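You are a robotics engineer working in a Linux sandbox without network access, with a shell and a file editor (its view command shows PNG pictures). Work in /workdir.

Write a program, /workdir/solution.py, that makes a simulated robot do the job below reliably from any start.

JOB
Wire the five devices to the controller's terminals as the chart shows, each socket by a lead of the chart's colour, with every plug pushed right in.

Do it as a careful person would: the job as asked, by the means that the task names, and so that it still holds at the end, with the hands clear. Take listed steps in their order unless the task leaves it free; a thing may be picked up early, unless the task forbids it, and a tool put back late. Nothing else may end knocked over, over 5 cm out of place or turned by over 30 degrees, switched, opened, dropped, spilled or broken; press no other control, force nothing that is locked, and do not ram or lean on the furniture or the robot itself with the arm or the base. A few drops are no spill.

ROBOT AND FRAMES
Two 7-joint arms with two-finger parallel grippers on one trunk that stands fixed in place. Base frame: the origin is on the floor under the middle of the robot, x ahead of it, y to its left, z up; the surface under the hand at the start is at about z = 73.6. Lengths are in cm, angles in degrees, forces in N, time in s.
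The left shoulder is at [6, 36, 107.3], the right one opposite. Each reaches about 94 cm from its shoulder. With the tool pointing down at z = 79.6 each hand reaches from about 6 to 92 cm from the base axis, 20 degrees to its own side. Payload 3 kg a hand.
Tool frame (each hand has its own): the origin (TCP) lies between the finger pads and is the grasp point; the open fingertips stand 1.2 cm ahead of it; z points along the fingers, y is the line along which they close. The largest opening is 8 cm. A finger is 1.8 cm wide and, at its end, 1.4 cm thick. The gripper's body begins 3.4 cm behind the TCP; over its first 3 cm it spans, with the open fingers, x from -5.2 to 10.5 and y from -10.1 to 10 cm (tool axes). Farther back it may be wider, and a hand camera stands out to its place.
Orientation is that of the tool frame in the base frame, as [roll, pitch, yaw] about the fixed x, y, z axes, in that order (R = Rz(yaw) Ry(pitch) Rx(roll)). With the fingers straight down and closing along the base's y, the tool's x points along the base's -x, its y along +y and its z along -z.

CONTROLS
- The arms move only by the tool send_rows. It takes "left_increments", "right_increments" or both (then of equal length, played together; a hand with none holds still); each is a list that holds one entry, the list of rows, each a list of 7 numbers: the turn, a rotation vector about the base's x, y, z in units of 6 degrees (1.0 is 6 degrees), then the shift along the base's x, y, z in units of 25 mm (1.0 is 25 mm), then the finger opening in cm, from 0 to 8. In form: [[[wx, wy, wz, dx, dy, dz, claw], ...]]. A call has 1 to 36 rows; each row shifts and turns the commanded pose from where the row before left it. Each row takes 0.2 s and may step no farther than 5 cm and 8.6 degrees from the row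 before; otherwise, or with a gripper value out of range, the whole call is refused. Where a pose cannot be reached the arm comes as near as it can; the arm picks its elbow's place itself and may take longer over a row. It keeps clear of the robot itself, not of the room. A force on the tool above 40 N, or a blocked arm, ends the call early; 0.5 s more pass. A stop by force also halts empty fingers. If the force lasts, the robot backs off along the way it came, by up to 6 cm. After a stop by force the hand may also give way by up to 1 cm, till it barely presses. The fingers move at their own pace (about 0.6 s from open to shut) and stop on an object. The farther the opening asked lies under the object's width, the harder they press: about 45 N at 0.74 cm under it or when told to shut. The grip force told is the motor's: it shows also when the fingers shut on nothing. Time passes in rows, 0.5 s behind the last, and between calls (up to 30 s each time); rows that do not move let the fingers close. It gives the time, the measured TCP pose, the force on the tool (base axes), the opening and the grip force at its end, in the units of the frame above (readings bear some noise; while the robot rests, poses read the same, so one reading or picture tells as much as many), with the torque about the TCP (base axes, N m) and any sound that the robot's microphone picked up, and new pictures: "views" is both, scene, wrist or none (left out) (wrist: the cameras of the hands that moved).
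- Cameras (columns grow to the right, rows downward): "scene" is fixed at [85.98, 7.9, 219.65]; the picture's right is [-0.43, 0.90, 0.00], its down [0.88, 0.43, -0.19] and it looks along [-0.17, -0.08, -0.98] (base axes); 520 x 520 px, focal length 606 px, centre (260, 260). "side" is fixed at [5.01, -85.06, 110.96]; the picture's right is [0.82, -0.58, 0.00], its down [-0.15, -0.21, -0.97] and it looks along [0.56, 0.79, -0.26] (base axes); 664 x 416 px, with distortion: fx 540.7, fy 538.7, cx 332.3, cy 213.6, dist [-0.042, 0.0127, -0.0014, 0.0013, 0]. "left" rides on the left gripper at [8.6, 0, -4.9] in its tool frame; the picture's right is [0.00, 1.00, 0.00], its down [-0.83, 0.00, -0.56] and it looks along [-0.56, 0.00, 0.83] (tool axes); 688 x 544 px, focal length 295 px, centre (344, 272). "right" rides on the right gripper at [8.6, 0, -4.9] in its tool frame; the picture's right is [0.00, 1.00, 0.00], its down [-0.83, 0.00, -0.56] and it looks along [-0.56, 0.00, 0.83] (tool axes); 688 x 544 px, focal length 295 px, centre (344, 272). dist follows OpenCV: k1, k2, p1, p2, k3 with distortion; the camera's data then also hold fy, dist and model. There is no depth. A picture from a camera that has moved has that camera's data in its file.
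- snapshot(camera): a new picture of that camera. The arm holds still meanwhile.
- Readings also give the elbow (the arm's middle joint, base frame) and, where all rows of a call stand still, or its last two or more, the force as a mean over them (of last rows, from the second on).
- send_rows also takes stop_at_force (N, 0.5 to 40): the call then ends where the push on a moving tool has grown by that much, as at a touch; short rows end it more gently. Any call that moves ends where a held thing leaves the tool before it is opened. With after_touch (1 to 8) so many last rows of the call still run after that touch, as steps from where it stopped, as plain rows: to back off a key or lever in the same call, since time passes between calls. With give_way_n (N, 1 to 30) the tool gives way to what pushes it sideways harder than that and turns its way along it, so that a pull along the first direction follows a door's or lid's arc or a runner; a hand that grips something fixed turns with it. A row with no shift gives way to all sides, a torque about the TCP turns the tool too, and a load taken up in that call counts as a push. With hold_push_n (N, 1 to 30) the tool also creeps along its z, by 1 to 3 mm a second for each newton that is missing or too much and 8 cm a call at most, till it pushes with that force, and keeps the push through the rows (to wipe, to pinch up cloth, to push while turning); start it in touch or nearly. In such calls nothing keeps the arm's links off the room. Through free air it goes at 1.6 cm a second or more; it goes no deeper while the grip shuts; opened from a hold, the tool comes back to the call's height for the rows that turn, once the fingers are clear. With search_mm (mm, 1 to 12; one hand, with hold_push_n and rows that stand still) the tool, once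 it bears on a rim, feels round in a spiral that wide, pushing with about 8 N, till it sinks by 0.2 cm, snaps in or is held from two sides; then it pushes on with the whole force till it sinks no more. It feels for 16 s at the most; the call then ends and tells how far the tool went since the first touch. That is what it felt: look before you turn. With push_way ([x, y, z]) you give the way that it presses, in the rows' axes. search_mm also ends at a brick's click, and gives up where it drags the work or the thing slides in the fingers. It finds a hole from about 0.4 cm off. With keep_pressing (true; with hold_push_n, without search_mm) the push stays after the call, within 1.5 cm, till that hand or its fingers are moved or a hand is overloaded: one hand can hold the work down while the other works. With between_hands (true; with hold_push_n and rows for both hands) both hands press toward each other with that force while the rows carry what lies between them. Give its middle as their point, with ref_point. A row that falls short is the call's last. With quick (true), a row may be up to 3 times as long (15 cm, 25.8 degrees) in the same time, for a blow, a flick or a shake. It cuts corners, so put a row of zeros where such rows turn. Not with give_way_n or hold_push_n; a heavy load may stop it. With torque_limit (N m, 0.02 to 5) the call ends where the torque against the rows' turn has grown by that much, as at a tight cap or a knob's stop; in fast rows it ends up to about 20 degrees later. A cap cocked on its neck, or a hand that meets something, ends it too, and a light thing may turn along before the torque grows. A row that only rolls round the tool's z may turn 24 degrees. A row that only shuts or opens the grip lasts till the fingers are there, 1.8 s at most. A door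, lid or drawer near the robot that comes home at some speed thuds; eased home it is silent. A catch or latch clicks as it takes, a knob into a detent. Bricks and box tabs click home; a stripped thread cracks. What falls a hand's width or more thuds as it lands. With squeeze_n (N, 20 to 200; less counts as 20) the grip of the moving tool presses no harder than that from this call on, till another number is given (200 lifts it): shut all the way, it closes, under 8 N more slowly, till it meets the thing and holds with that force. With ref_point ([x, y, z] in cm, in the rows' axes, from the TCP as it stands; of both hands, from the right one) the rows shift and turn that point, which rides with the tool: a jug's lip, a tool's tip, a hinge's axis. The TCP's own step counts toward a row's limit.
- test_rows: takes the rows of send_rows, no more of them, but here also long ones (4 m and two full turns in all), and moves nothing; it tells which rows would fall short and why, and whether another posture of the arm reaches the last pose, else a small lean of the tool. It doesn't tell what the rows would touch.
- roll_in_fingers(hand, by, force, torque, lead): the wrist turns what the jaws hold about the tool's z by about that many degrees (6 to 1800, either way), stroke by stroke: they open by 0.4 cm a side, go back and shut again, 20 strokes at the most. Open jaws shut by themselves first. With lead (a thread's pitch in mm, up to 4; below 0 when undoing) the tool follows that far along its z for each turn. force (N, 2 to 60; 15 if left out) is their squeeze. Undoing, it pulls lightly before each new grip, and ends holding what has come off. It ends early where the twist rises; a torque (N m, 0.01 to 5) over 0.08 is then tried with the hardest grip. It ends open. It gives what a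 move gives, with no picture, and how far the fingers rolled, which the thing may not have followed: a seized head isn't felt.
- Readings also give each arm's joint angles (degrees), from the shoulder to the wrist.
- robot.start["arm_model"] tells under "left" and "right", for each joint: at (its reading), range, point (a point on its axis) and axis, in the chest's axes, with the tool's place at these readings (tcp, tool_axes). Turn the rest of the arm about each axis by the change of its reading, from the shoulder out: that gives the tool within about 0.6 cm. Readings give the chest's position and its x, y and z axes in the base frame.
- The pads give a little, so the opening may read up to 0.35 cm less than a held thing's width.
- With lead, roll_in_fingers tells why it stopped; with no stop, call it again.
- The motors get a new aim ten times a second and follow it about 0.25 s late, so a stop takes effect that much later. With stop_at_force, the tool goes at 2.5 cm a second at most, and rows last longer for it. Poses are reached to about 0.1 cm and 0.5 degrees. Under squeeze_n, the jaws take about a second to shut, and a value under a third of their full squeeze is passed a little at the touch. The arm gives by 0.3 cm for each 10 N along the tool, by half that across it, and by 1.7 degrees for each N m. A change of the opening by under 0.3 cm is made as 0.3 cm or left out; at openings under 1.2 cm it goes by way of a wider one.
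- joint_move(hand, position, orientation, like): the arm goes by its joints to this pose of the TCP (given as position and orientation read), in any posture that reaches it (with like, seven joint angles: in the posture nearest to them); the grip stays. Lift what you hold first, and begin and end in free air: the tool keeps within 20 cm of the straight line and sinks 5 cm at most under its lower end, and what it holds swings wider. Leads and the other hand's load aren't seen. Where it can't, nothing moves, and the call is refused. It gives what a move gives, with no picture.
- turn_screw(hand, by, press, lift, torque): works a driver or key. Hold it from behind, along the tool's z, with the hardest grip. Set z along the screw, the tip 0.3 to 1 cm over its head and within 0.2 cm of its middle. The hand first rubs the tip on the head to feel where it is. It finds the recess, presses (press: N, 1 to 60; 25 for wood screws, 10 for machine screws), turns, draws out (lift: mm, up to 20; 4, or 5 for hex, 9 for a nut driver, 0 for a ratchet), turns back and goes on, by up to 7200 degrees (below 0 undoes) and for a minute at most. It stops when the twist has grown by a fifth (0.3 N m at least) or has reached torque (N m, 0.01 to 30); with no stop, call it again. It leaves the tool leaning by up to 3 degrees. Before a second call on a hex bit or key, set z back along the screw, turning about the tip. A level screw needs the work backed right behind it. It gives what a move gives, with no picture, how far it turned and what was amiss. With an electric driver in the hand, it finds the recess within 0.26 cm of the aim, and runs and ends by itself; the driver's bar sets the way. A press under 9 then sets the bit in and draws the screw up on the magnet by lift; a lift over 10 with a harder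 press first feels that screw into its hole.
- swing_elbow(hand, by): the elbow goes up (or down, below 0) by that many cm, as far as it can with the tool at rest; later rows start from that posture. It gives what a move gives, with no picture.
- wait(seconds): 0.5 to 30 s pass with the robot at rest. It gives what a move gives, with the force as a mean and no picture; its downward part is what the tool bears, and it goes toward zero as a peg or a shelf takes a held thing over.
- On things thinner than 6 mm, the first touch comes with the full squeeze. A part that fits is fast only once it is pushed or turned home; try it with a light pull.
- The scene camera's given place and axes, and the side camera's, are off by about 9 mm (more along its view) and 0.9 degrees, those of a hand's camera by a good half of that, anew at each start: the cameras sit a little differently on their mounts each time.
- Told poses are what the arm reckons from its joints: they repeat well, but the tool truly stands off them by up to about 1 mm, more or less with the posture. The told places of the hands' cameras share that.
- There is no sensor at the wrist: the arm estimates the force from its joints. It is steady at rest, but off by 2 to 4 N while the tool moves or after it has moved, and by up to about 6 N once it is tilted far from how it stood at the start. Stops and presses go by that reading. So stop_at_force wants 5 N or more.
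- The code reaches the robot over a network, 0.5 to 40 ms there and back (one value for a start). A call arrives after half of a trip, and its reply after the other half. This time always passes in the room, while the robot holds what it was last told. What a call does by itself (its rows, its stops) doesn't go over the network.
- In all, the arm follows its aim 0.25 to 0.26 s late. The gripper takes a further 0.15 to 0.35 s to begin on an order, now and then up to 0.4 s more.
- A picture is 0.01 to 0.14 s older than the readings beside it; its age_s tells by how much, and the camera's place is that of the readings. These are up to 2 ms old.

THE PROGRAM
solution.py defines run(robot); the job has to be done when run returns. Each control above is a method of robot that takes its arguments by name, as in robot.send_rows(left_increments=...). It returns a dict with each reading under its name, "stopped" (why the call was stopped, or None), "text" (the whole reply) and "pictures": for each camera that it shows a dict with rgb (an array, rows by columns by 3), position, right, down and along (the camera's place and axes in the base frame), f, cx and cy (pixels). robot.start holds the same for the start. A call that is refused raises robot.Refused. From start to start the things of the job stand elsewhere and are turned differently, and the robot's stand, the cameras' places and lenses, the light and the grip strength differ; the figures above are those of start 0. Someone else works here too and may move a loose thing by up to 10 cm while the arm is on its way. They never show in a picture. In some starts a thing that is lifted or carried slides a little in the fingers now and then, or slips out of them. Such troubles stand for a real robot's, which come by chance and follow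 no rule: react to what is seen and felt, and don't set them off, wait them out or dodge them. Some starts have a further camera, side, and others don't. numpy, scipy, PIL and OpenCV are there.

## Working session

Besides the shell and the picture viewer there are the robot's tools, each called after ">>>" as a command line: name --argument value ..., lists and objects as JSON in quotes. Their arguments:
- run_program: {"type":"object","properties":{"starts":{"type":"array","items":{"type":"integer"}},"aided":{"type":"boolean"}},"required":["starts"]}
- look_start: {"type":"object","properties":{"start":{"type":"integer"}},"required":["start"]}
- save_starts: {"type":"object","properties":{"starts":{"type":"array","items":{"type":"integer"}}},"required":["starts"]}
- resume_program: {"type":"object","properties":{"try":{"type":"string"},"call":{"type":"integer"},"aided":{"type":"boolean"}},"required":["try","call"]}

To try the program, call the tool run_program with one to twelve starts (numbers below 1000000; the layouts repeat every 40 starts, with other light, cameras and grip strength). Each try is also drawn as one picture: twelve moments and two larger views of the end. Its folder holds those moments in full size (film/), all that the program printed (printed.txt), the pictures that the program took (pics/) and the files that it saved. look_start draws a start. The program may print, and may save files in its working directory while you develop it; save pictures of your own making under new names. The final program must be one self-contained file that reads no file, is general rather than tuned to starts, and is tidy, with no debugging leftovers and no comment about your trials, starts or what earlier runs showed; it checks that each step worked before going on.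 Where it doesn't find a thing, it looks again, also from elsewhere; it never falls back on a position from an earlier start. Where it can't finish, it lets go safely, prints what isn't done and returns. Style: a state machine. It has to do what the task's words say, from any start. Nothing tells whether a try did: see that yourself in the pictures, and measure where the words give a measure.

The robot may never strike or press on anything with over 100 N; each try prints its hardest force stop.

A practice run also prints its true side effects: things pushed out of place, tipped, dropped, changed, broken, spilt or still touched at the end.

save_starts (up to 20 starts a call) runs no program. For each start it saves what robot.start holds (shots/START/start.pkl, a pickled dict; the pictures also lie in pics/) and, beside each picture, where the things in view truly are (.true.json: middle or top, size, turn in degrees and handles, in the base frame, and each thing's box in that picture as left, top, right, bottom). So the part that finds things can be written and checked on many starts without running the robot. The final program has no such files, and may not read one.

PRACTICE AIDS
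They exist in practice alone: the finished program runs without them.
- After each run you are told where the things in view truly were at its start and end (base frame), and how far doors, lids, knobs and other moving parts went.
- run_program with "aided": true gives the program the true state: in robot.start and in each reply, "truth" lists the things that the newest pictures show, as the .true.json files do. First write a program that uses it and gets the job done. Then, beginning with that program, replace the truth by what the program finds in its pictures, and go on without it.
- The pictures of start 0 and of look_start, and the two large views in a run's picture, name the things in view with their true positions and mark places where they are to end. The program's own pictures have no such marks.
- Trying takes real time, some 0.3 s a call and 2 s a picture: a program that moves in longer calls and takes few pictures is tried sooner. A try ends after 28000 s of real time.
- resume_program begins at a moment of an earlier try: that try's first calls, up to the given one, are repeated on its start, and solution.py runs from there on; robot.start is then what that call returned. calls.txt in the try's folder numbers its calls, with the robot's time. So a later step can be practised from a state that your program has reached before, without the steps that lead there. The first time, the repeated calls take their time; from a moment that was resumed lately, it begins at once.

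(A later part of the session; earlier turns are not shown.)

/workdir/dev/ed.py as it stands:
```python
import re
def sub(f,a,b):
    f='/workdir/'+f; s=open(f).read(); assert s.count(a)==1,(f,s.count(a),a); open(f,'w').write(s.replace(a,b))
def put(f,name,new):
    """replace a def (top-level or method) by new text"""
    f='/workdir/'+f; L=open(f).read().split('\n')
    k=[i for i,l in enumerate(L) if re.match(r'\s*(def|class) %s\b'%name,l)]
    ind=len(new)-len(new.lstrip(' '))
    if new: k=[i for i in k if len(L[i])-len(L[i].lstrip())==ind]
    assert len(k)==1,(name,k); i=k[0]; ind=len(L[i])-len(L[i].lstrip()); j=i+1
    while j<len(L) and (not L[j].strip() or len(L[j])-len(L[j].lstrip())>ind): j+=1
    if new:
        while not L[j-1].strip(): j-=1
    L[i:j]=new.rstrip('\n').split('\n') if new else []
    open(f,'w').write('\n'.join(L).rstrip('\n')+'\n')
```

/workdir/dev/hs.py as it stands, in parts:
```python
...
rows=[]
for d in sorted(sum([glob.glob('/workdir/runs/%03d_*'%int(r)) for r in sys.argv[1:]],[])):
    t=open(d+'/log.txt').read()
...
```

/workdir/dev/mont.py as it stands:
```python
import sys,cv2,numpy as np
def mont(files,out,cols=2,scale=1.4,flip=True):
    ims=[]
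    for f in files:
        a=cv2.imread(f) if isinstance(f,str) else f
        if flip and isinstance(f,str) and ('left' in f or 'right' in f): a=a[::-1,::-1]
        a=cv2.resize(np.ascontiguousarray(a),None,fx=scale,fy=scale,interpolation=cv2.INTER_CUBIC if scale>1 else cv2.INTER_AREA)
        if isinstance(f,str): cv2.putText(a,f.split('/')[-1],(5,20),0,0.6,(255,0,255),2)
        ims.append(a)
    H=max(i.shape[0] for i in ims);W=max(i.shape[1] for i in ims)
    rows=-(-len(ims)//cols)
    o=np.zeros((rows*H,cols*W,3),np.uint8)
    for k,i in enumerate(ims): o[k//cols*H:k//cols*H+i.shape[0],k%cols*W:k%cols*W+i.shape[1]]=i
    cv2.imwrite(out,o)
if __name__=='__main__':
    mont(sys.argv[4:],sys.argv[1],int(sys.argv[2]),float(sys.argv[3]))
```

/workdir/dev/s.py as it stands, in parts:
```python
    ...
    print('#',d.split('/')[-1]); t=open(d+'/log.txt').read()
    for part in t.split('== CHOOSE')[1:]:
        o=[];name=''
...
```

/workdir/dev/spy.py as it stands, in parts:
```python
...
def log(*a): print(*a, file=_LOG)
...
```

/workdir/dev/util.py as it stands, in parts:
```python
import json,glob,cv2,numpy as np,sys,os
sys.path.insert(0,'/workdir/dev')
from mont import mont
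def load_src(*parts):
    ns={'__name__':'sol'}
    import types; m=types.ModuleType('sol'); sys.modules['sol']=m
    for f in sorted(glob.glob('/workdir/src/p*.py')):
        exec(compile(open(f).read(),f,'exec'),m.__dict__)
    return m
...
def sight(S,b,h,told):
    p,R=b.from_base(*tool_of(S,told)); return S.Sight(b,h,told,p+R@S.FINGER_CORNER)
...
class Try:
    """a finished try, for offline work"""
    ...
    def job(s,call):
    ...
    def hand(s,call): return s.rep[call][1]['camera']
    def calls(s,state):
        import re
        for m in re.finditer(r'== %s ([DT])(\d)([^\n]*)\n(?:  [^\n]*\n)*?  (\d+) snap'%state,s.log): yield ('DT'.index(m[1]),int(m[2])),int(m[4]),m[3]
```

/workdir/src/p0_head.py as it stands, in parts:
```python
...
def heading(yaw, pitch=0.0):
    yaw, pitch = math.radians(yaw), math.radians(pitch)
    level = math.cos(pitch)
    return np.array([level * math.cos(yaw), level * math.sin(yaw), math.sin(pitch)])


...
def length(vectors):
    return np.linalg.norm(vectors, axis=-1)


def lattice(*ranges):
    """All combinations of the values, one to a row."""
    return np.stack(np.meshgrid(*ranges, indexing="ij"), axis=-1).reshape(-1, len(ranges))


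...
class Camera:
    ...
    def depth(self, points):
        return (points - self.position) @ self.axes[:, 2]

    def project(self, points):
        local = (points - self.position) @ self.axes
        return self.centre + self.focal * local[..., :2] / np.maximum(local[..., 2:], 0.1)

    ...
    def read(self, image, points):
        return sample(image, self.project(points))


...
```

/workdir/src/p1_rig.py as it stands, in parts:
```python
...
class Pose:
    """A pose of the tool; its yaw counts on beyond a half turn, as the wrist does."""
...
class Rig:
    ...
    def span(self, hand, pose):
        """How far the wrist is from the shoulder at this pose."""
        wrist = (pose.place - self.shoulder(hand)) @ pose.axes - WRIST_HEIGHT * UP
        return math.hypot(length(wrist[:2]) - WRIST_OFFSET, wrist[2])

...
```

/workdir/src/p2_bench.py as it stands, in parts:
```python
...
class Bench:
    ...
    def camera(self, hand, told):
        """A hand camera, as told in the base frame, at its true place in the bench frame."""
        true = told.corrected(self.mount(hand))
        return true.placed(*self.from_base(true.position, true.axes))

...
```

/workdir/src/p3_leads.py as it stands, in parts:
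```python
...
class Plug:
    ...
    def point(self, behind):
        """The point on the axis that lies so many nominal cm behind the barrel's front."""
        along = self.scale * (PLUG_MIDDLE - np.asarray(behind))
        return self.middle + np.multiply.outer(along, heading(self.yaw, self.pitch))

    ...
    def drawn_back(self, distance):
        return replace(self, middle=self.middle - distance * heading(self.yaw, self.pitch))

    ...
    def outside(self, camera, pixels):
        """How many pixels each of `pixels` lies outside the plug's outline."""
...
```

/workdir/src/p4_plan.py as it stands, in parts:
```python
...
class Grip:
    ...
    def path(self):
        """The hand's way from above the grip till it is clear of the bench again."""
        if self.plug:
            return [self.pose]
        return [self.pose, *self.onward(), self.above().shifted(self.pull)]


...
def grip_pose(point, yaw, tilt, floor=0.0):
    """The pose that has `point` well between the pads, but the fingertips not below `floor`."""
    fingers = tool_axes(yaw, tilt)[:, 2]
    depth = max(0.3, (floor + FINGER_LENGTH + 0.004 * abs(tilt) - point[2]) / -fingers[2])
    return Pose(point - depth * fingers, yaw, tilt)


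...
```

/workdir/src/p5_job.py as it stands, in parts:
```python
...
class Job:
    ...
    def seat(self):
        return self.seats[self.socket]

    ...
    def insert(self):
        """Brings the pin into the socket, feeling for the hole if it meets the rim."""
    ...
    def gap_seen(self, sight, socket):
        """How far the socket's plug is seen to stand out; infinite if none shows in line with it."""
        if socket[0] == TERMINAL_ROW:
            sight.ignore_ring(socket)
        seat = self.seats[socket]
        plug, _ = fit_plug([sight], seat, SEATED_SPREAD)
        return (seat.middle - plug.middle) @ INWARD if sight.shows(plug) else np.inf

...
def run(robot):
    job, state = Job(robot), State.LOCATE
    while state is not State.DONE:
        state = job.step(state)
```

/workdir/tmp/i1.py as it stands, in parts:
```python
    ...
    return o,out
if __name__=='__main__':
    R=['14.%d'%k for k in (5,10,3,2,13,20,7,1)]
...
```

View /workdir/tmp/m1.png

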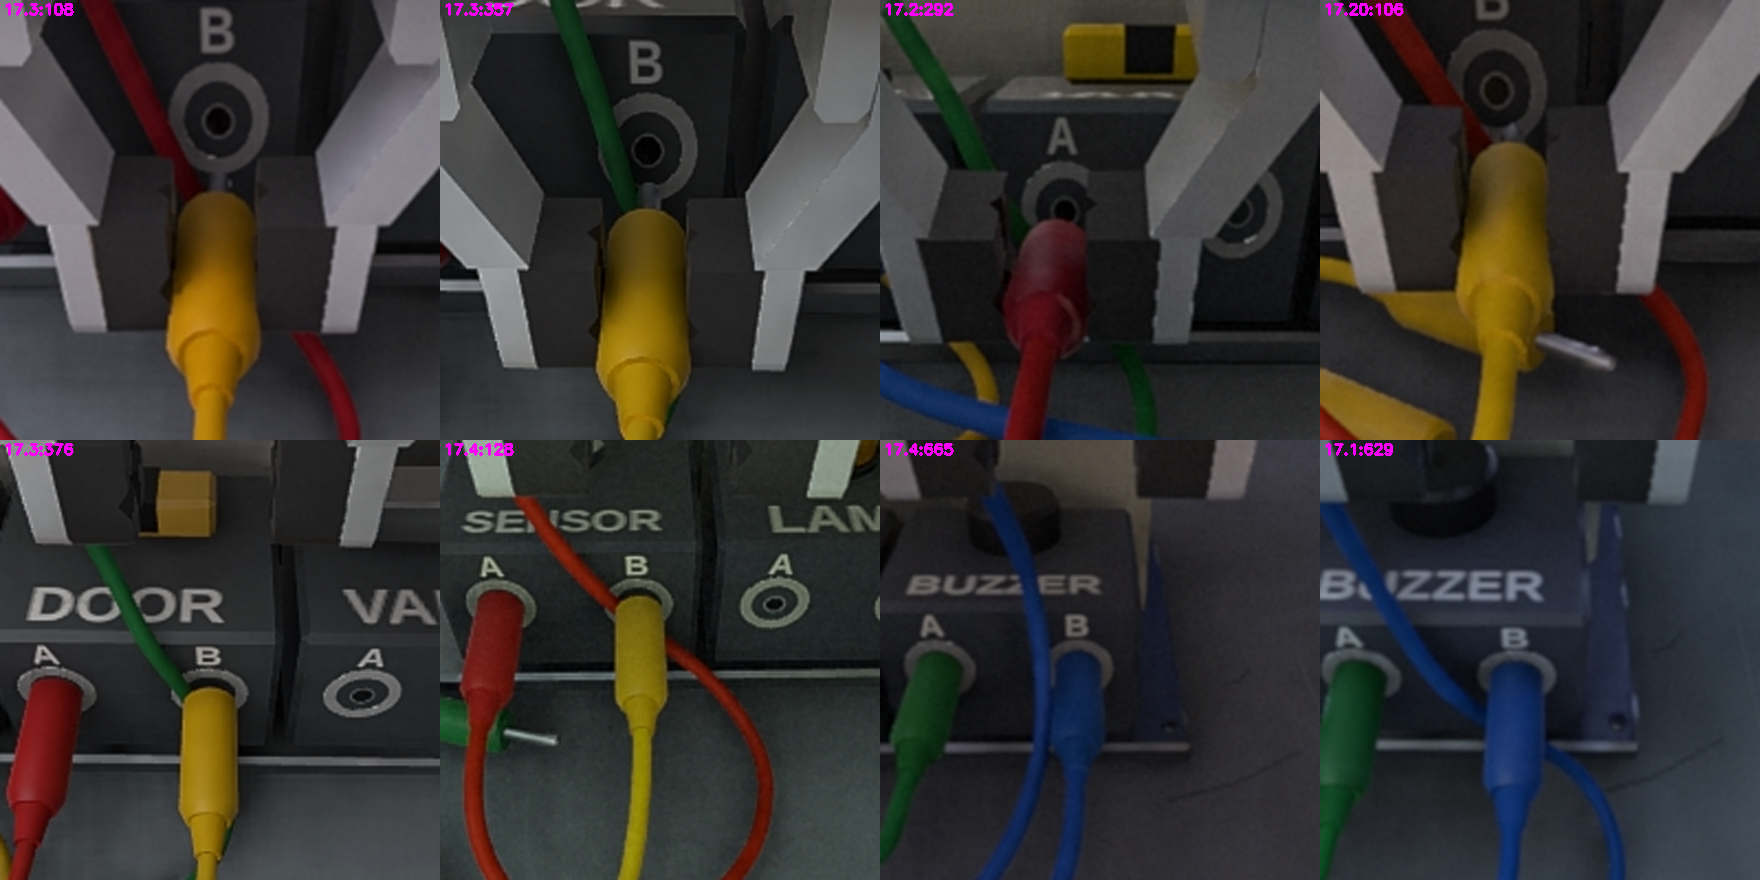

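View /workdir/tmp/m.png

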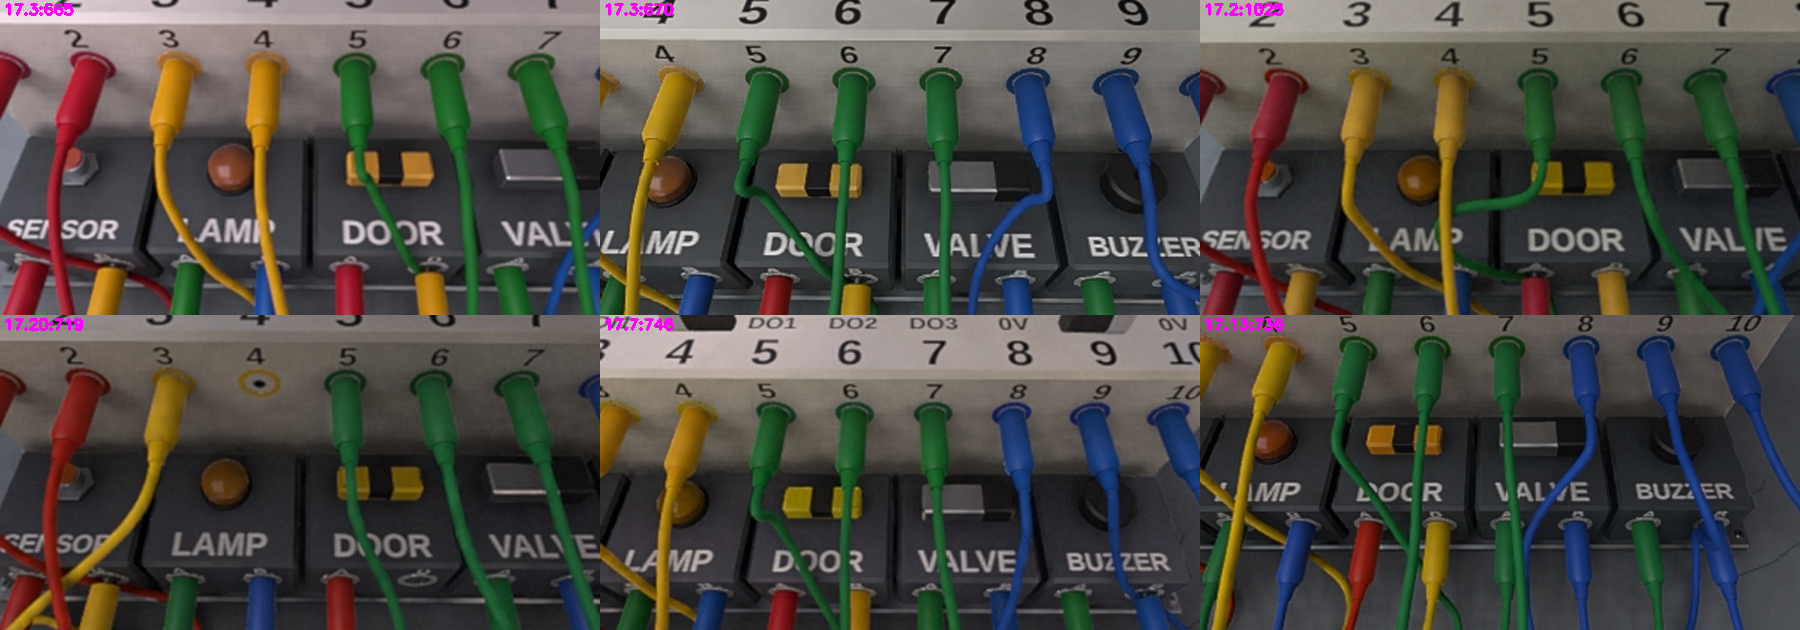

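```bash
cd /workdir && cat > dev/pin.py <<'E'
"""pin.py state run... : crops round each device socket"""
import sys; sys.path.insert(0,'/workdir/dev')
from util import *
S=load_src(); ims=[]; st=sys.argv[1]
for r in sys.argv[2:]:
    T=Try(S,r); got={}
    for so,c,_ in T.calls(st):
        if so[0]==0: got.setdefault(so[1],c)
    for i in range(1,10):
        if i not in got: ims.append(np.zeros((190,190,3),'u1')); continue
        c=got[i]; j=T.job(c); s=j.rig.sight(T.hand(c)); seat=j.seats[0,i]
        m=seat.point(1.5); px=s.camera.project(m); h=5.0*s.camera.focal/s.camera.depth(m)*(0.7 if st!='CLEAR' else 1); k=95/h
        A=np.array([[-k,0,95+k*px[0]],[0,-k,95+k*px[1]]]); im=cv2.warpAffine(np.ascontiguousarray(s.camera.rgb[...,::-1]),A,(190,190),flags=cv2.INTER_CUBIC)
        if st=='CLEAR':
            q=s.camera.project(seat.point([0,1.9,3.2]))@A[:,:2].T+A[:,2]
            for p in q: cv2.circle(im,tuple(p.round().astype(int).tolist()),2,(255,255,255),-1)
        cv2.putText(im,'%s D%d'%(r,i),(2,11),0,0.4,(255,255,255),1); ims.append(im)
mont(ims,'/workdir/tmp/m.png',9,1)
E
python3 dev/pin.py CLEAR 17.3 17.2 17.4 17.7 17.1 17.5 && cp tmp/m.png tmp/m1.png && python3 dev/pin.py ALIGN 17.3 17.2 17.4 17.7 17.1 17.5
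```

```text
(no output)
```

View /workdir/tmp/m1.png

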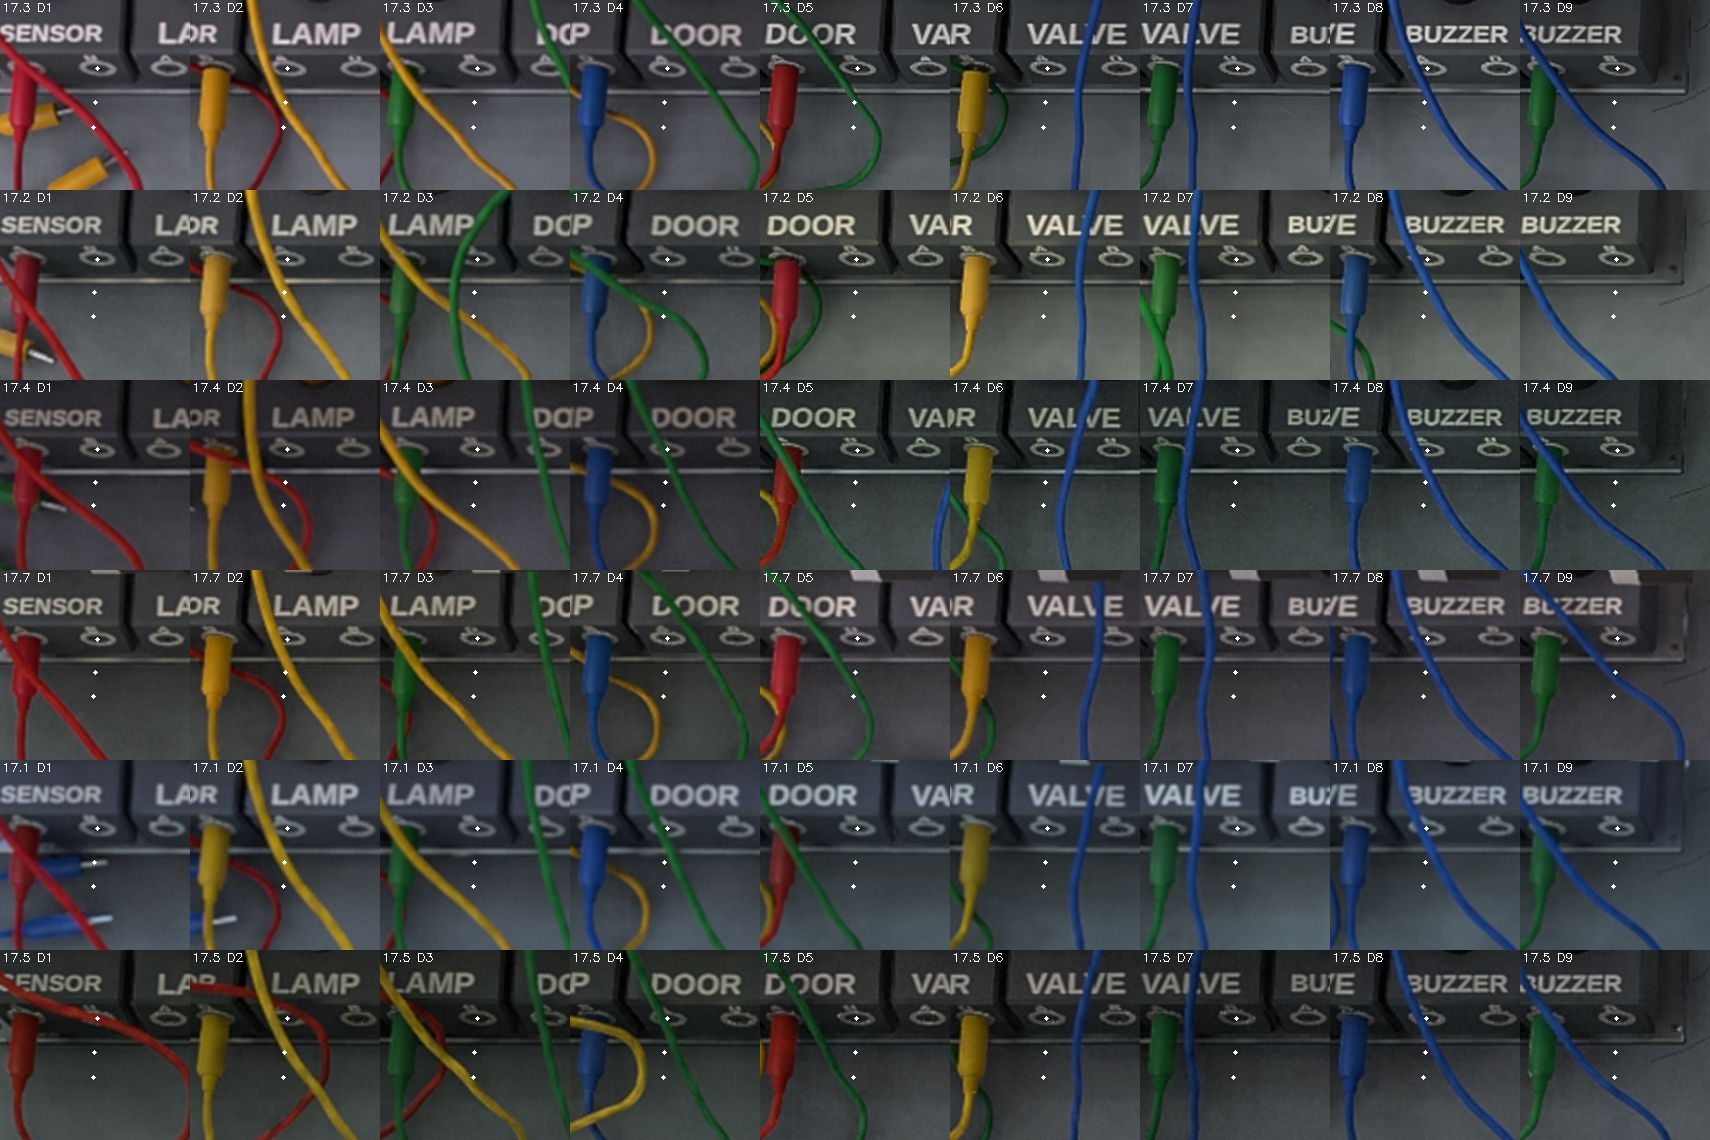

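View /workdir/tmp/m.png

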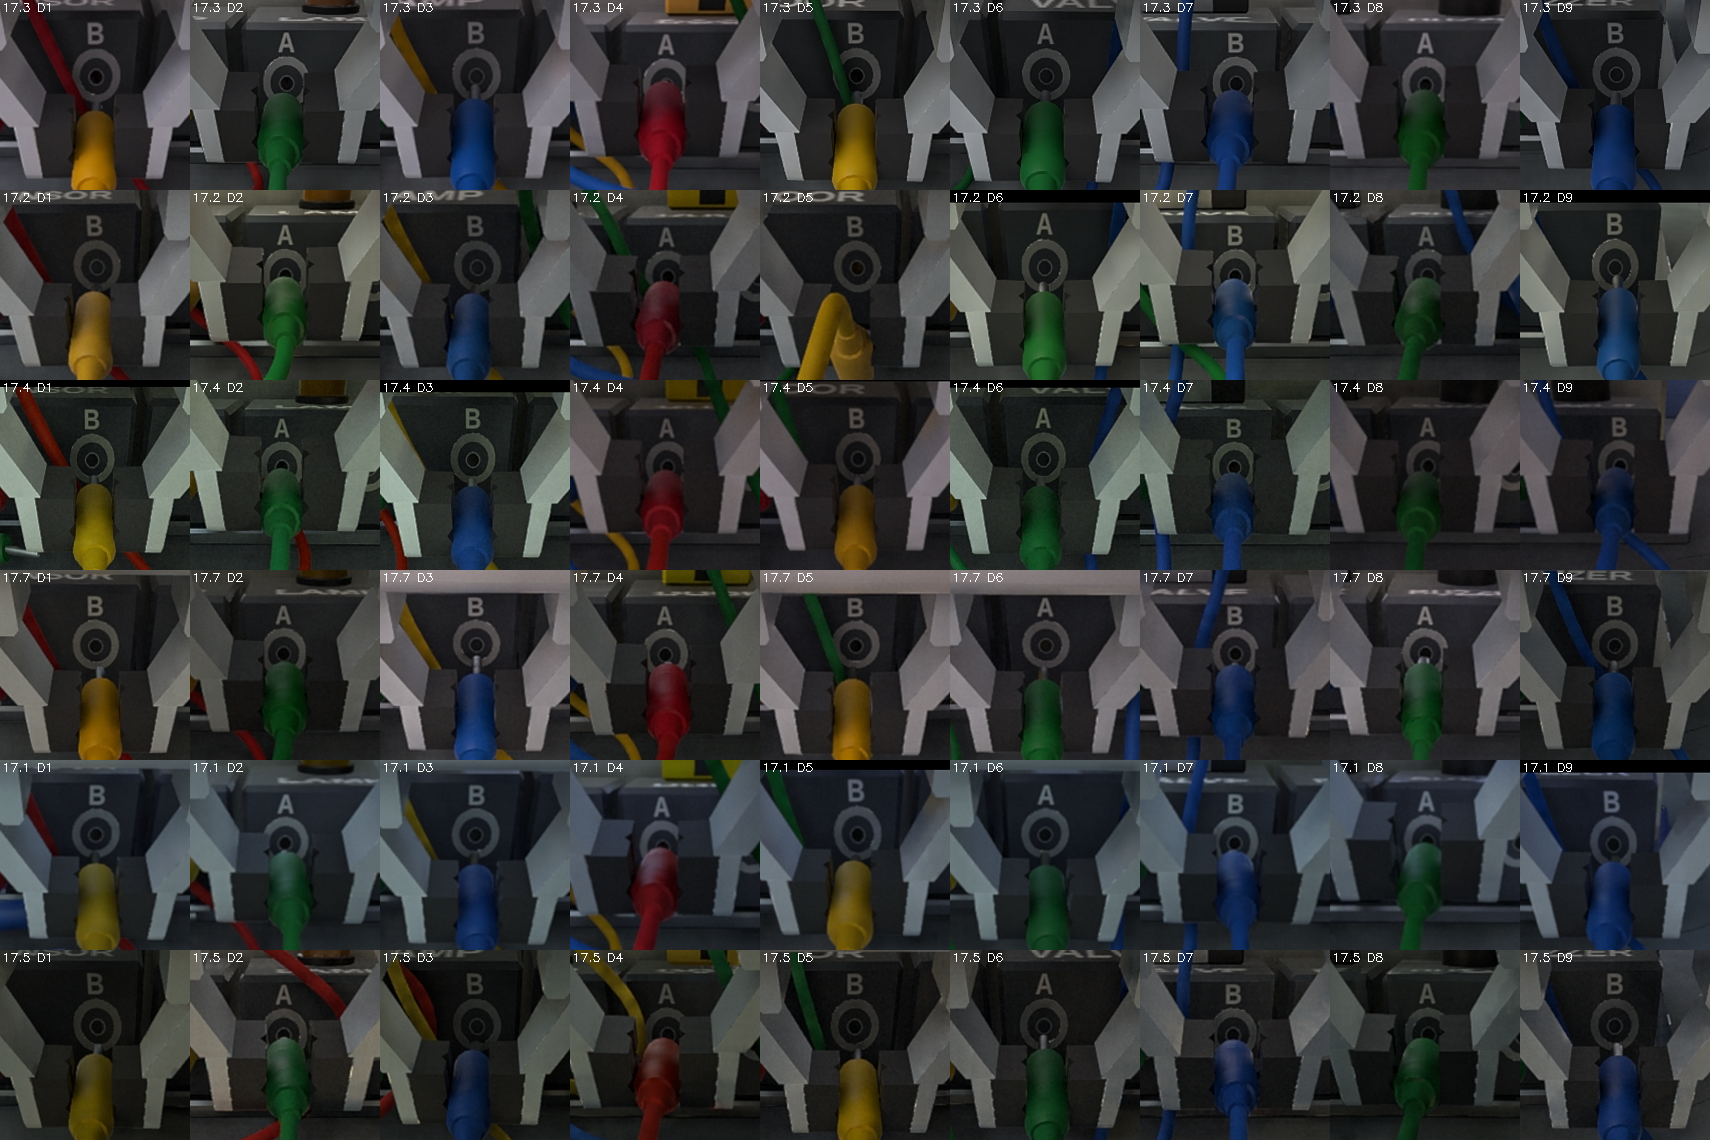

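```bash
cd /workdir && cat > dev/edge.py <<'E'
import sys; sys.path.insert(0,'/workdir/dev')
from util import *
from multiprocessing import Pool
S=load_src()
def edge(s,seat):
    behind=np.arange(-0.3,1.2,0.02)
    rim=np.array([0.585*seat.scale*S.heading(90,a) for a in (70,80,90,100,110)])
    pts=seat.point(behind)[:,None]+rim
    own=s.camera.read(s.cover[seat.colour],pts).mean(1); al=s.camera.read(s.coloured,pts).mean(1)
    return -0.3+0.02*(1-own).sum()-0.05, -0.3+0.02*(1-al).sum()-0.05
def one(r):
    T=Try(S,r); out=[]
    al=list(T.calls('ALIGN'))
    for so,c,_ in al:
        if so[0]: continue
        j=T.job(c); s=j.rig.sight(T.hand(c)); seat=j.seats[so]
        g=S.lattice([0.0],np.arange(-2.5,2.5,0.05),np.arange(-0.0,2.5,0.05)); cov=s.camera.read(s.coloured,seat.point(0)+g)
        held=seat.drawn_back(3.2); ok=held.outside(s.camera,s.camera.project(seat.point(0)+g))>8
        d=np.sort(S.length(g[(cov>.5)&ok])); near=d[10] if len(d)>10 else 9
        rel=[x for x in T.calls('RELEASE') if x[0]==so and x[1]>c and not any(c<a[1]<x[1] for a in al)]
        if rel:
            c2=rel[0][1]; j=T.job(c2); s=j.rig.sight(T.hand(c2)); e=edge(s,seat); f=j.gap_seen(s,so)
        else: e=(9,9); f=9
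        out.append((r,so[1],c,near,*e,f))
    return out
if __name__=='__main__':
    rs=['%d.%s'%(int(a),d.split('start')[1]) for a in sys.argv[1:] for d in sorted(glob.glob('/workdir/runs/%03d_*'%int(a)))]
    rows=sum(Pool(8).map(one,rs),[]); a=np.array([r[3:] for r in rows])
    print(np.percentile(a[a[:,1]<9][:,1:3],[0,5,25,50,75,95],axis=0).round(2).T)
    for r in sorted(rows,key=lambda r:r[3]):
        if r[3]<1.9 or r[4]>0.1 or r[6]>0.1: print('%s D%d %d near %.2f edge %.2f %.2f fit %.2f'%r)
E
nproc; python3 dev/edge.py 17
```

```text
2
[[-0.27 -0.09 -0.04 -0.01  0.02  0.06]
 [-0.32 -0.11 -0.04 -0.01  0.02  0.06]]
17.2 D5 389 near 0.14 edge 9.00 9.00 fit 9.00
17.3 D5 357 near 0.56 edge 0.19 0.19 fit 0.23
17.5 D4 288 near 0.95 edge -0.06 -0.06 fit 0.01
17.7 D5 382 near 0.96 edge 0.02 0.02 fit 0.05
17.4 D1 146 near 1.00 edge -0.03 -0.32 fit -0.02
17.3 D1 108 near 1.10 edge 9.00 9.00 fit 9.00
17.20 D1 106 near 1.10 edge 9.00 9.00 fit 9.00
17.2 D4 292 near 1.10 edge 9.00 9.00 fit 9.00
17.8 D7 493 near 1.17 edge 0.03 0.03 fit 0.05
17.7 D7 518 near 1.19 edge 0.01 0.01 fit -0.01
17.7 D9 689 near 1.20 edge 0.14 0.14 fit 0.15
17.8 D5 359 near 1.20 edge -0.01 -0.01 fit 0.03
17.13 D6 485 near 1.30 edge 0.04 0.04 fit 0.04
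17.4 D1 104 near 1.36 edge 9.00 9.00 fit 9.00
17.10 D1 136 near 1.45 edge 9.00 9.00 fit 9.00
17.5 D5 358 near 1.47 edge -0.01 -0.01 fit 0.03
17.13 D5 429 near 1.48 edge -0.02 -0.02 fit -0.02
17.10 D1 144 near 1.56 edge -0.02 -0.03 fit -0.00
17.6 D5 373 near 1.56 edge -0.06 -0.06 fit -0.00
17.20 D7 504 near 1.63 edge -0.01 -0.01 fit 0.02
17.4 D9 700 near 1.64 edge -0.01 -0.01 fit 0.00
17.5 D3 230 near 1.65 edge 0.01 0.01 fit 0.02
17.13 D1 133 near 1.70 edge -0.03 -0.03 fit -0.02
17.6 D7 500 near 1.72 edge -0.02 -0.02 fit 0.02
17.1 D7 466 near 1.72 edge 0.06 0.06 fit 0.11
17.13 D3 257 near 1.75 edge -0.03 -0.03 fit -0.02
17.23 D1 101 near 1.76 edge -0.12 -0.12 fit -0.09
17.1 D9 615 near 1.76 edge 0.27 0.27 fit 0.25
17.2 D8 979 near 1.79 edge -0.02 -0.02 fit 0.00
17.3 D9 618 near 1.85 edge 0.09 0.09 fit 0.13
17.5 D2 174 near 1.87 edge 0.04 0.04 fit 0.06
17.6 D3 253 near 1.90 edge -0.01 -0.01 fit -0.02
17.5 D7 475 near 1.99 edge 0.03 0.03 fit 0.10
17.3 D4 296 near 2.35 edge 0.06 0.06 fit 0.11
17.4 D9 649 near 2.37 edge -0.01 -0.01 fit inf
17.13 D9 673 near 2.40 edge 0.03 0.03 fit 0.20
17.20 D2 176 near 2.49 edge 0.18 0.18 fit 0.19
```

```bash
cd /workdir && cat dev/build.py dev/x_run.py dev/ed.py | head -60; cat > dev/land.py <<'E'
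import sys,re; sys.path.insert(0,'/workdir/dev')
from util import *
S=load_src(); rows=[]
for a in sys.argv[1:]:
  for d in sorted(glob.glob('/workdir/runs/%03d_*'%int(a))):
    r='%d.%s'%(int(a),d.split('start')[1]); T=Try(S,r); j=T.job(T.states[0]); parts=T.log.split('== CHOOSE')
    for p,q in zip(parts,parts[1:]):
        m=re.search(r'== CARRY D(\d) try \d+ (\w+)',p)
        if not m or '== FIND_END' not in q: continue
        g=re.search(r'== GRASP T\d try \d+ \w+ cost (\S+) \[(.*?)\] y(-?\d+)',q); y=j.seats[0,int(m[1])].middle[1]; h=m[2]
        o=[j.rig.span(h,S.Pose([-10,y-a,z],30))-67 for a,z in ((17,36),(8,24))]+[j.rig.span(h,S.grip_pose(j.seats[0,int(m[1])].middle,0,0))-67]
        pos=np.array(g[2].split(),float)[:2]-(0,y) if g else (99,99)
        rows.append((r,int(m[1]),h[0],*o,*pos,int(g[3]) if g else 999,float(g[1]) if g else 99))
a=np.array([r[6:] for r in rows if r[3]<0]); print(len(a),np.percentile(a,[0,5,50,95,100],axis=0).round(1).T)
for r in sorted(rows,key=lambda r:(r[2],r[3])):
    if r[3]>0 or r[-1]>2: print('%s D%d %s over %.0f %.0f %.0f tail %.1f %.1f yaw %d cost %.1f'%r)
E
python3 dev/land.py 17
```

```text
"""build.py [final] [limit=N] [resume=runs/X:call]"""
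import sys,glob,base64,zlib,pickle
s=''.join(open(f).read() for f in sorted(glob.glob('/workdir/src/p*.py')))
a=dict(x.split('=') if '=' in x else (x,1) for x in sys.argv[1:])
if 'final' not in a:
    s+=open('/workdir/dev/spy.py').read()+open('/workdir/dev/x_run.py').read()
    if 'limit' in a: s+='LIMIT = %s\n'%a['limit']
    if 'resume' in a:
        d,n=a['resume'].split(':'); st=pickle.load(open('%s/state_%03d.pkl'%(d,int(n)),'rb')); st['clutter']=st['clutter'][::5]
        s+='RESUME = (%d, %r)\n'%(int(n),base64.b64encode(zlib.compress(pickle.dumps(st))).decode())
    if 'extra' in a: s+=open(a['extra']).read()
open('/workdir/solution.py','w').write(s); compile(s,'s','exec')
_fit = fit_plug
def fit_plug(sights, guess, spread, *a):
    p, c = _fit(sights, guess, spread, *a)
    if spread is not LYING_SPREAD and not _QUIET:
        log('   FIT', COLOUR_NAMES[p.colour], p.middle, 'y%.1f p%.1f' % (p.yaw, p.pitch), 'd', (p.middle - guess.middle) @ facing(guess.yaw), 'dy%.1f dp%.1f' % (p.yaw - guess.yaw, p.pitch - guess.pitch), np.array([s.agreement(p) for s in sights]).ravel(), 'c%.0f' % c)
    return p, c
_gap = Job.gap_seen
def _gap_seen(j, sight, socket):
    global _QUIET
    _QUIET = True; g = _gap(j, sight, socket); _QUIET = False
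    if j.state_now is not State.INSPECT: log('   GAP', _name(socket), '%.2f' % g)
    else: j.gaps.setdefault(_name(socket), []).append(round(float(g), 2))
    return g
Job.gap_seen = _gap_seen
_QUIET = False
def _name(s): return 'DT'[s[0]] + str(s[1]) if s else '-'
def _dump(j, n):
    b = j.bench
    pickle.dump(dict(values=b.values, grey=b.grey, solids=[s.corners for s in b.solids], doubtful=j.doubtful, mates=j.mates, seats={k: vars(v) for k, v in j.seats.items()},
        seated=j.seated, tries=j.tries, clutter=j.clutter.astype('f4'), opening=j.rig.opening, yaw=j.rig.yaw), open('state_%03d.pkl' % n, 'wb'))
def _load(j, d):
    b = j.bench; b.values = d['values']; b.grey = d['grey']; b.solids = [Solid(c) for c in d['solids']]
    j.seats = {k: Plug(**v) for k, v in d['seats'].items()}
    for k in 'mates seated doubtful'.split(): setattr(j, k, d.get(k, set()))
    j.clutter = d['clutter'].astype(float); j.rig.opening = d['opening']; j.rig.yaw = d['yaw']
RESUME = None
LIMIT = None
def run(robot):
    spy = Spy(robot); j = spy.job = Job(spy); state = State.LOCATE
    if RESUME:
        import base64, zlib
        _load(j, pickle.loads(zlib.decompress(base64.b64decode(RESUME[1])))); state = State.CHOOSE; spy.n = RESUME[0]
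    chosen = 0
    try:
        while state is not State.DONE:
            if state is State.CHOOSE:
                _dump(j, spy.n); chosen += 1
                if LIMIT and chosen > LIMIT: state = State.FINISH
            g = j.grip
            log('==', state.name, _name(j.socket), 'try', j.tries[j.socket], *(('%s cost %.2f' % (g.hand, g.cost), g.pose.place, 'y%.0f t%.0f' % (g.pose.yaw, g.pose.tilt), COLOUR_NAMES[g.colour], g.pull) if state in (State.GRASP, State.TUG, State.CARRY) else ()),
                *(('off', j.hold.offset, 'lean %.1f skew %.1f' % (j.hold.lean, j.hold.skew)) if state in (State.ALIGN, State.INSERT) else ()),
                *(('short %.2f' % j.shortfall(),) if state in (State.RELEASE, State.PRESS) else ()))
            j.state_now = state
            if state is State.INSPECT: j.gaps = {}
            state = j.step(state)
            if j.state_now is State.INSPECT: log('   GAPS', j.gaps)
    except Exception:
        log(traceback.format_exc()); raise
95 [[-1.83e+01 -1.61e+01 -1.41e+01 -1.08e+01 -5.40e+00]
 [-1.78e+01 -1.58e+01 -1.34e+01 -9.50e+00 -7.20e+00]
 [-1.15e+02 -8.96e+01 -7.30e+01 -5.00e+01 -1.50e+01]
 [ 1.00e-01  1.00e-01  2.00e-01  1.00e+00  1.40e+00]]
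17.6 D4 l over 1 -10 -13 tail -14.2 -14.4 yaw -77 cost 0.1
17.4 D4 l over 1 -9 -9 tail -15.0 -13.9 yaw -81 cost 0.7
17.13 D4 l over 1 -8 -6 tail -13.4 -14.7 yaw -73 cost 0.7
17.13 D5 l over 3 -6 -4 tail -13.2 -10.8 yaw -68 cost 0.6
17.4 D5 l over 3 -7 -7 tail -15.9 -14.8 yaw -84 cost 0.3
17.8 D4 l over 4 -6 -5 tail -11.2 -11.1 yaw -61 cost 0.2
17.6 D5 l over 4 -7 -10 tail -15.0 -15.2 yaw -88 cost 0.2
17.10 D4 l over 4 -5 -3 tail -13.8 -13.1 yaw -67 cost 0.1
17.3 D8 l over 4 -6 -7 tail -16.4 -14.8 yaw -65 cost 0.5
17.10 D5 l over 6 -3 -1 tail -16.9 -14.1 yaw -73 cost 0.7
17.1 D8 l over 7 -4 -6 tail -12.2 -15.2 yaw -67 cost 0.1
17.2 D8 l over 9 -1 -1 tail -14.1 -14.5 yaw -71 cost 1.0
17.5 D8 l over 9 -2 -5 tail -14.6 -13.0 yaw -58 cost 0.1
17.7 D9 l over 9 -1 -2 tail -14.7 -11.6 yaw -62 cost 0.1
17.1 D9 l over 10 -0 -3 tail -15.9 -13.0 yaw -73 cost 0.1
17.13 D8 l over 11 1 2 tail -17.8 -10.9 yaw -89 cost 0.8
17.4 D8 l over 12 2 0 tail -16.2 -13.2 yaw -94 cost 0.2
17.6 D8 l over 13 2 -1 tail -13.8 -10.5 yaw -72 cost 0.1
17.4 D9 l over 15 4 3 tail 99.0 99.0 yaw 999 cost 99.0
17.8 D8 l over 15 5 4 tail -11.3 -11.5 yaw -59 cost 0.1
```

```bash
cd /workdir && cat dev/ed.py; grep -n "def outline_unit" -A22 src/p2_bench.py; grep -n "def gap\|def inside_edge" -A5 src/p2_bench.py; python3 dev/why.py 17.20:24:D1 17.20:78:D1 17.20:333:D5 17.20:337:D5
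```

```text
import re
def sub(f,a,b):
    f='/workdir/'+f; s=open(f).read(); assert s.count(a)==1,(f,s.count(a),a); open(f,'w').write(s.replace(a,b))
def put(f,name,new):
    """replace a def (top-level or method) by new text"""
    f='/workdir/'+f; L=open(f).read().split('\n')
    k=[i for i,l in enumerate(L) if re.match(r'\s*(def|class) %s\b'%name,l)]
    ind=len(new)-len(new.lstrip(' '))
    if new: k=[i for i in k if len(L[i])-len(L[i].lstrip())==ind]
    assert len(k)==1,(name,k); i=k[0]; ind=len(L[i])-len(L[i].lstrip()); j=i+1
    while j<len(L) and (not L[j].strip() or len(L[j])-len(L[j].lstrip())>ind): j+=1
    if new:
        while not L[j-1].strip(): j-=1
    L[i:j]=new.rstrip('\n').split('\n') if new else []
    open(f,'w').write('\n'.join(L).rstrip('\n')+'\n')
217:    def outline_unit(self):
218-        self.solids = [Solid(self.scale * lattice(depth, (-half, half), (0.0, top)))
219-                       for depth, half, top in UNIT_BOXES]
220-
221-    def gap(self, points):
222-        """About how far the points are from the unit and the chart."""
223-        return np.min([solid.gap(points) for solid in self.solids], axis=0)
224-
225-
226-def inside_edge(points):
227-    """How far the points lie inside the bench's edges."""
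228-    x, y = points[..., 0], points[..., 1]
229-    return np.min([x - BENCH_FRONT, BENCH_BACK - x, BENCH_SIDE - np.abs(y)], axis=0)
230-
231-
232-# ---------------------------------------------------------------- the chart
233-
234-def on_chart(place, spots):
235-    """Bench points for (left, up) spots on a chart that stands at (x, y, yaw, scale)."""
236-    x, y, yaw, scale = place
237-    return np.array([x, y, 0.0]) + scale * spots @ facing(yaw, -CHART_LEAN)[:, 1:].T
238-
239-
221:    def gap(self, points):
222-        """About how far the points are from the unit and the chart."""
223-        return np.min([solid.gap(points) for solid in self.solids], axis=0)
224-
225-
226:def inside_edge(points):
227-    """How far the points lie inside the bench's edges."""
228-    x, y = points[..., 0], points[..., 1]
229-    return np.min([x - BENCH_FRONT, BENCH_BACK - x, BENCH_SIDE - np.abs(y)], axis=0)
230-
231-
17.20:24:D1 plugs [(array([ -4.7, -12.3]), 118), (array([-2.8, 13.5]), -119), (array([ -7.7, -13.8]), 118), (array([-5.8, 15.1]), -119)]
  lead 355 [ -7.7 -13.8] [ -4.7 -12.3] grips [] tugs [('r', inf, array([ -3.7, -18. ]), 225, array([ 0., 14.]))] 2s
  lead 1285 [-5.8 15.1] [-2.8 13.5] grips [] tugs [('l', 13.2, array([-8.4, 20.9]), 0, array([ -6.5, -24.1]))] 2s
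  lead 97 None None grips [] tugs [('r', 5.0, array([-10. , -23.5]), 60, array([-9.9, -9.9]))] 2s
17.20:78:D1 plugs [(array([ -4.7, -12.3]), 118), (array([-2.8, 13.5]), -119), (array([ -7.7, -13.8]), 118), (array([-5.8, 15.1]), -118), (array([-5.3, 16.1]), 67)]
  lead 315 [-2.8 13.5] [-5.8 15.1] grips [] tugs [] 1s
  lead 1437 [ -7.7 -13.8] [ -4.7 -12.3] grips [] tugs [('r', 5.5, array([-10. , -23.6]), 60, array([-10.,   0.]))] 2s
  lead 130 None None grips [] tugs [('l', 5.0, array([-9.4, 20.9]), 0, array([-4.9, -4.9]))] 3s
17.20:333:D5 plugs [(array([-2.7, 13.9]), -118), (array([-5.7, 15.4]), -119)]
  lead 451 [-2.7 13.9] [-5.7 15.4] grips [] tugs [('l', 9.8, array([-0.9, 22.6]), -30, array([ 4.9, 18.4]))] 1s
17.20:337:D5 plugs [(array([-2.8, 13.5]), 64), (array([-5.5, 15.7]), 243)]
  lead 1385 [-5.5 15.7] [-2.8 13.5] grips [] tugs [('l', 15.4, array([-8.4, 14.8]), -30, array([-10.,   0.]))] 1s
```

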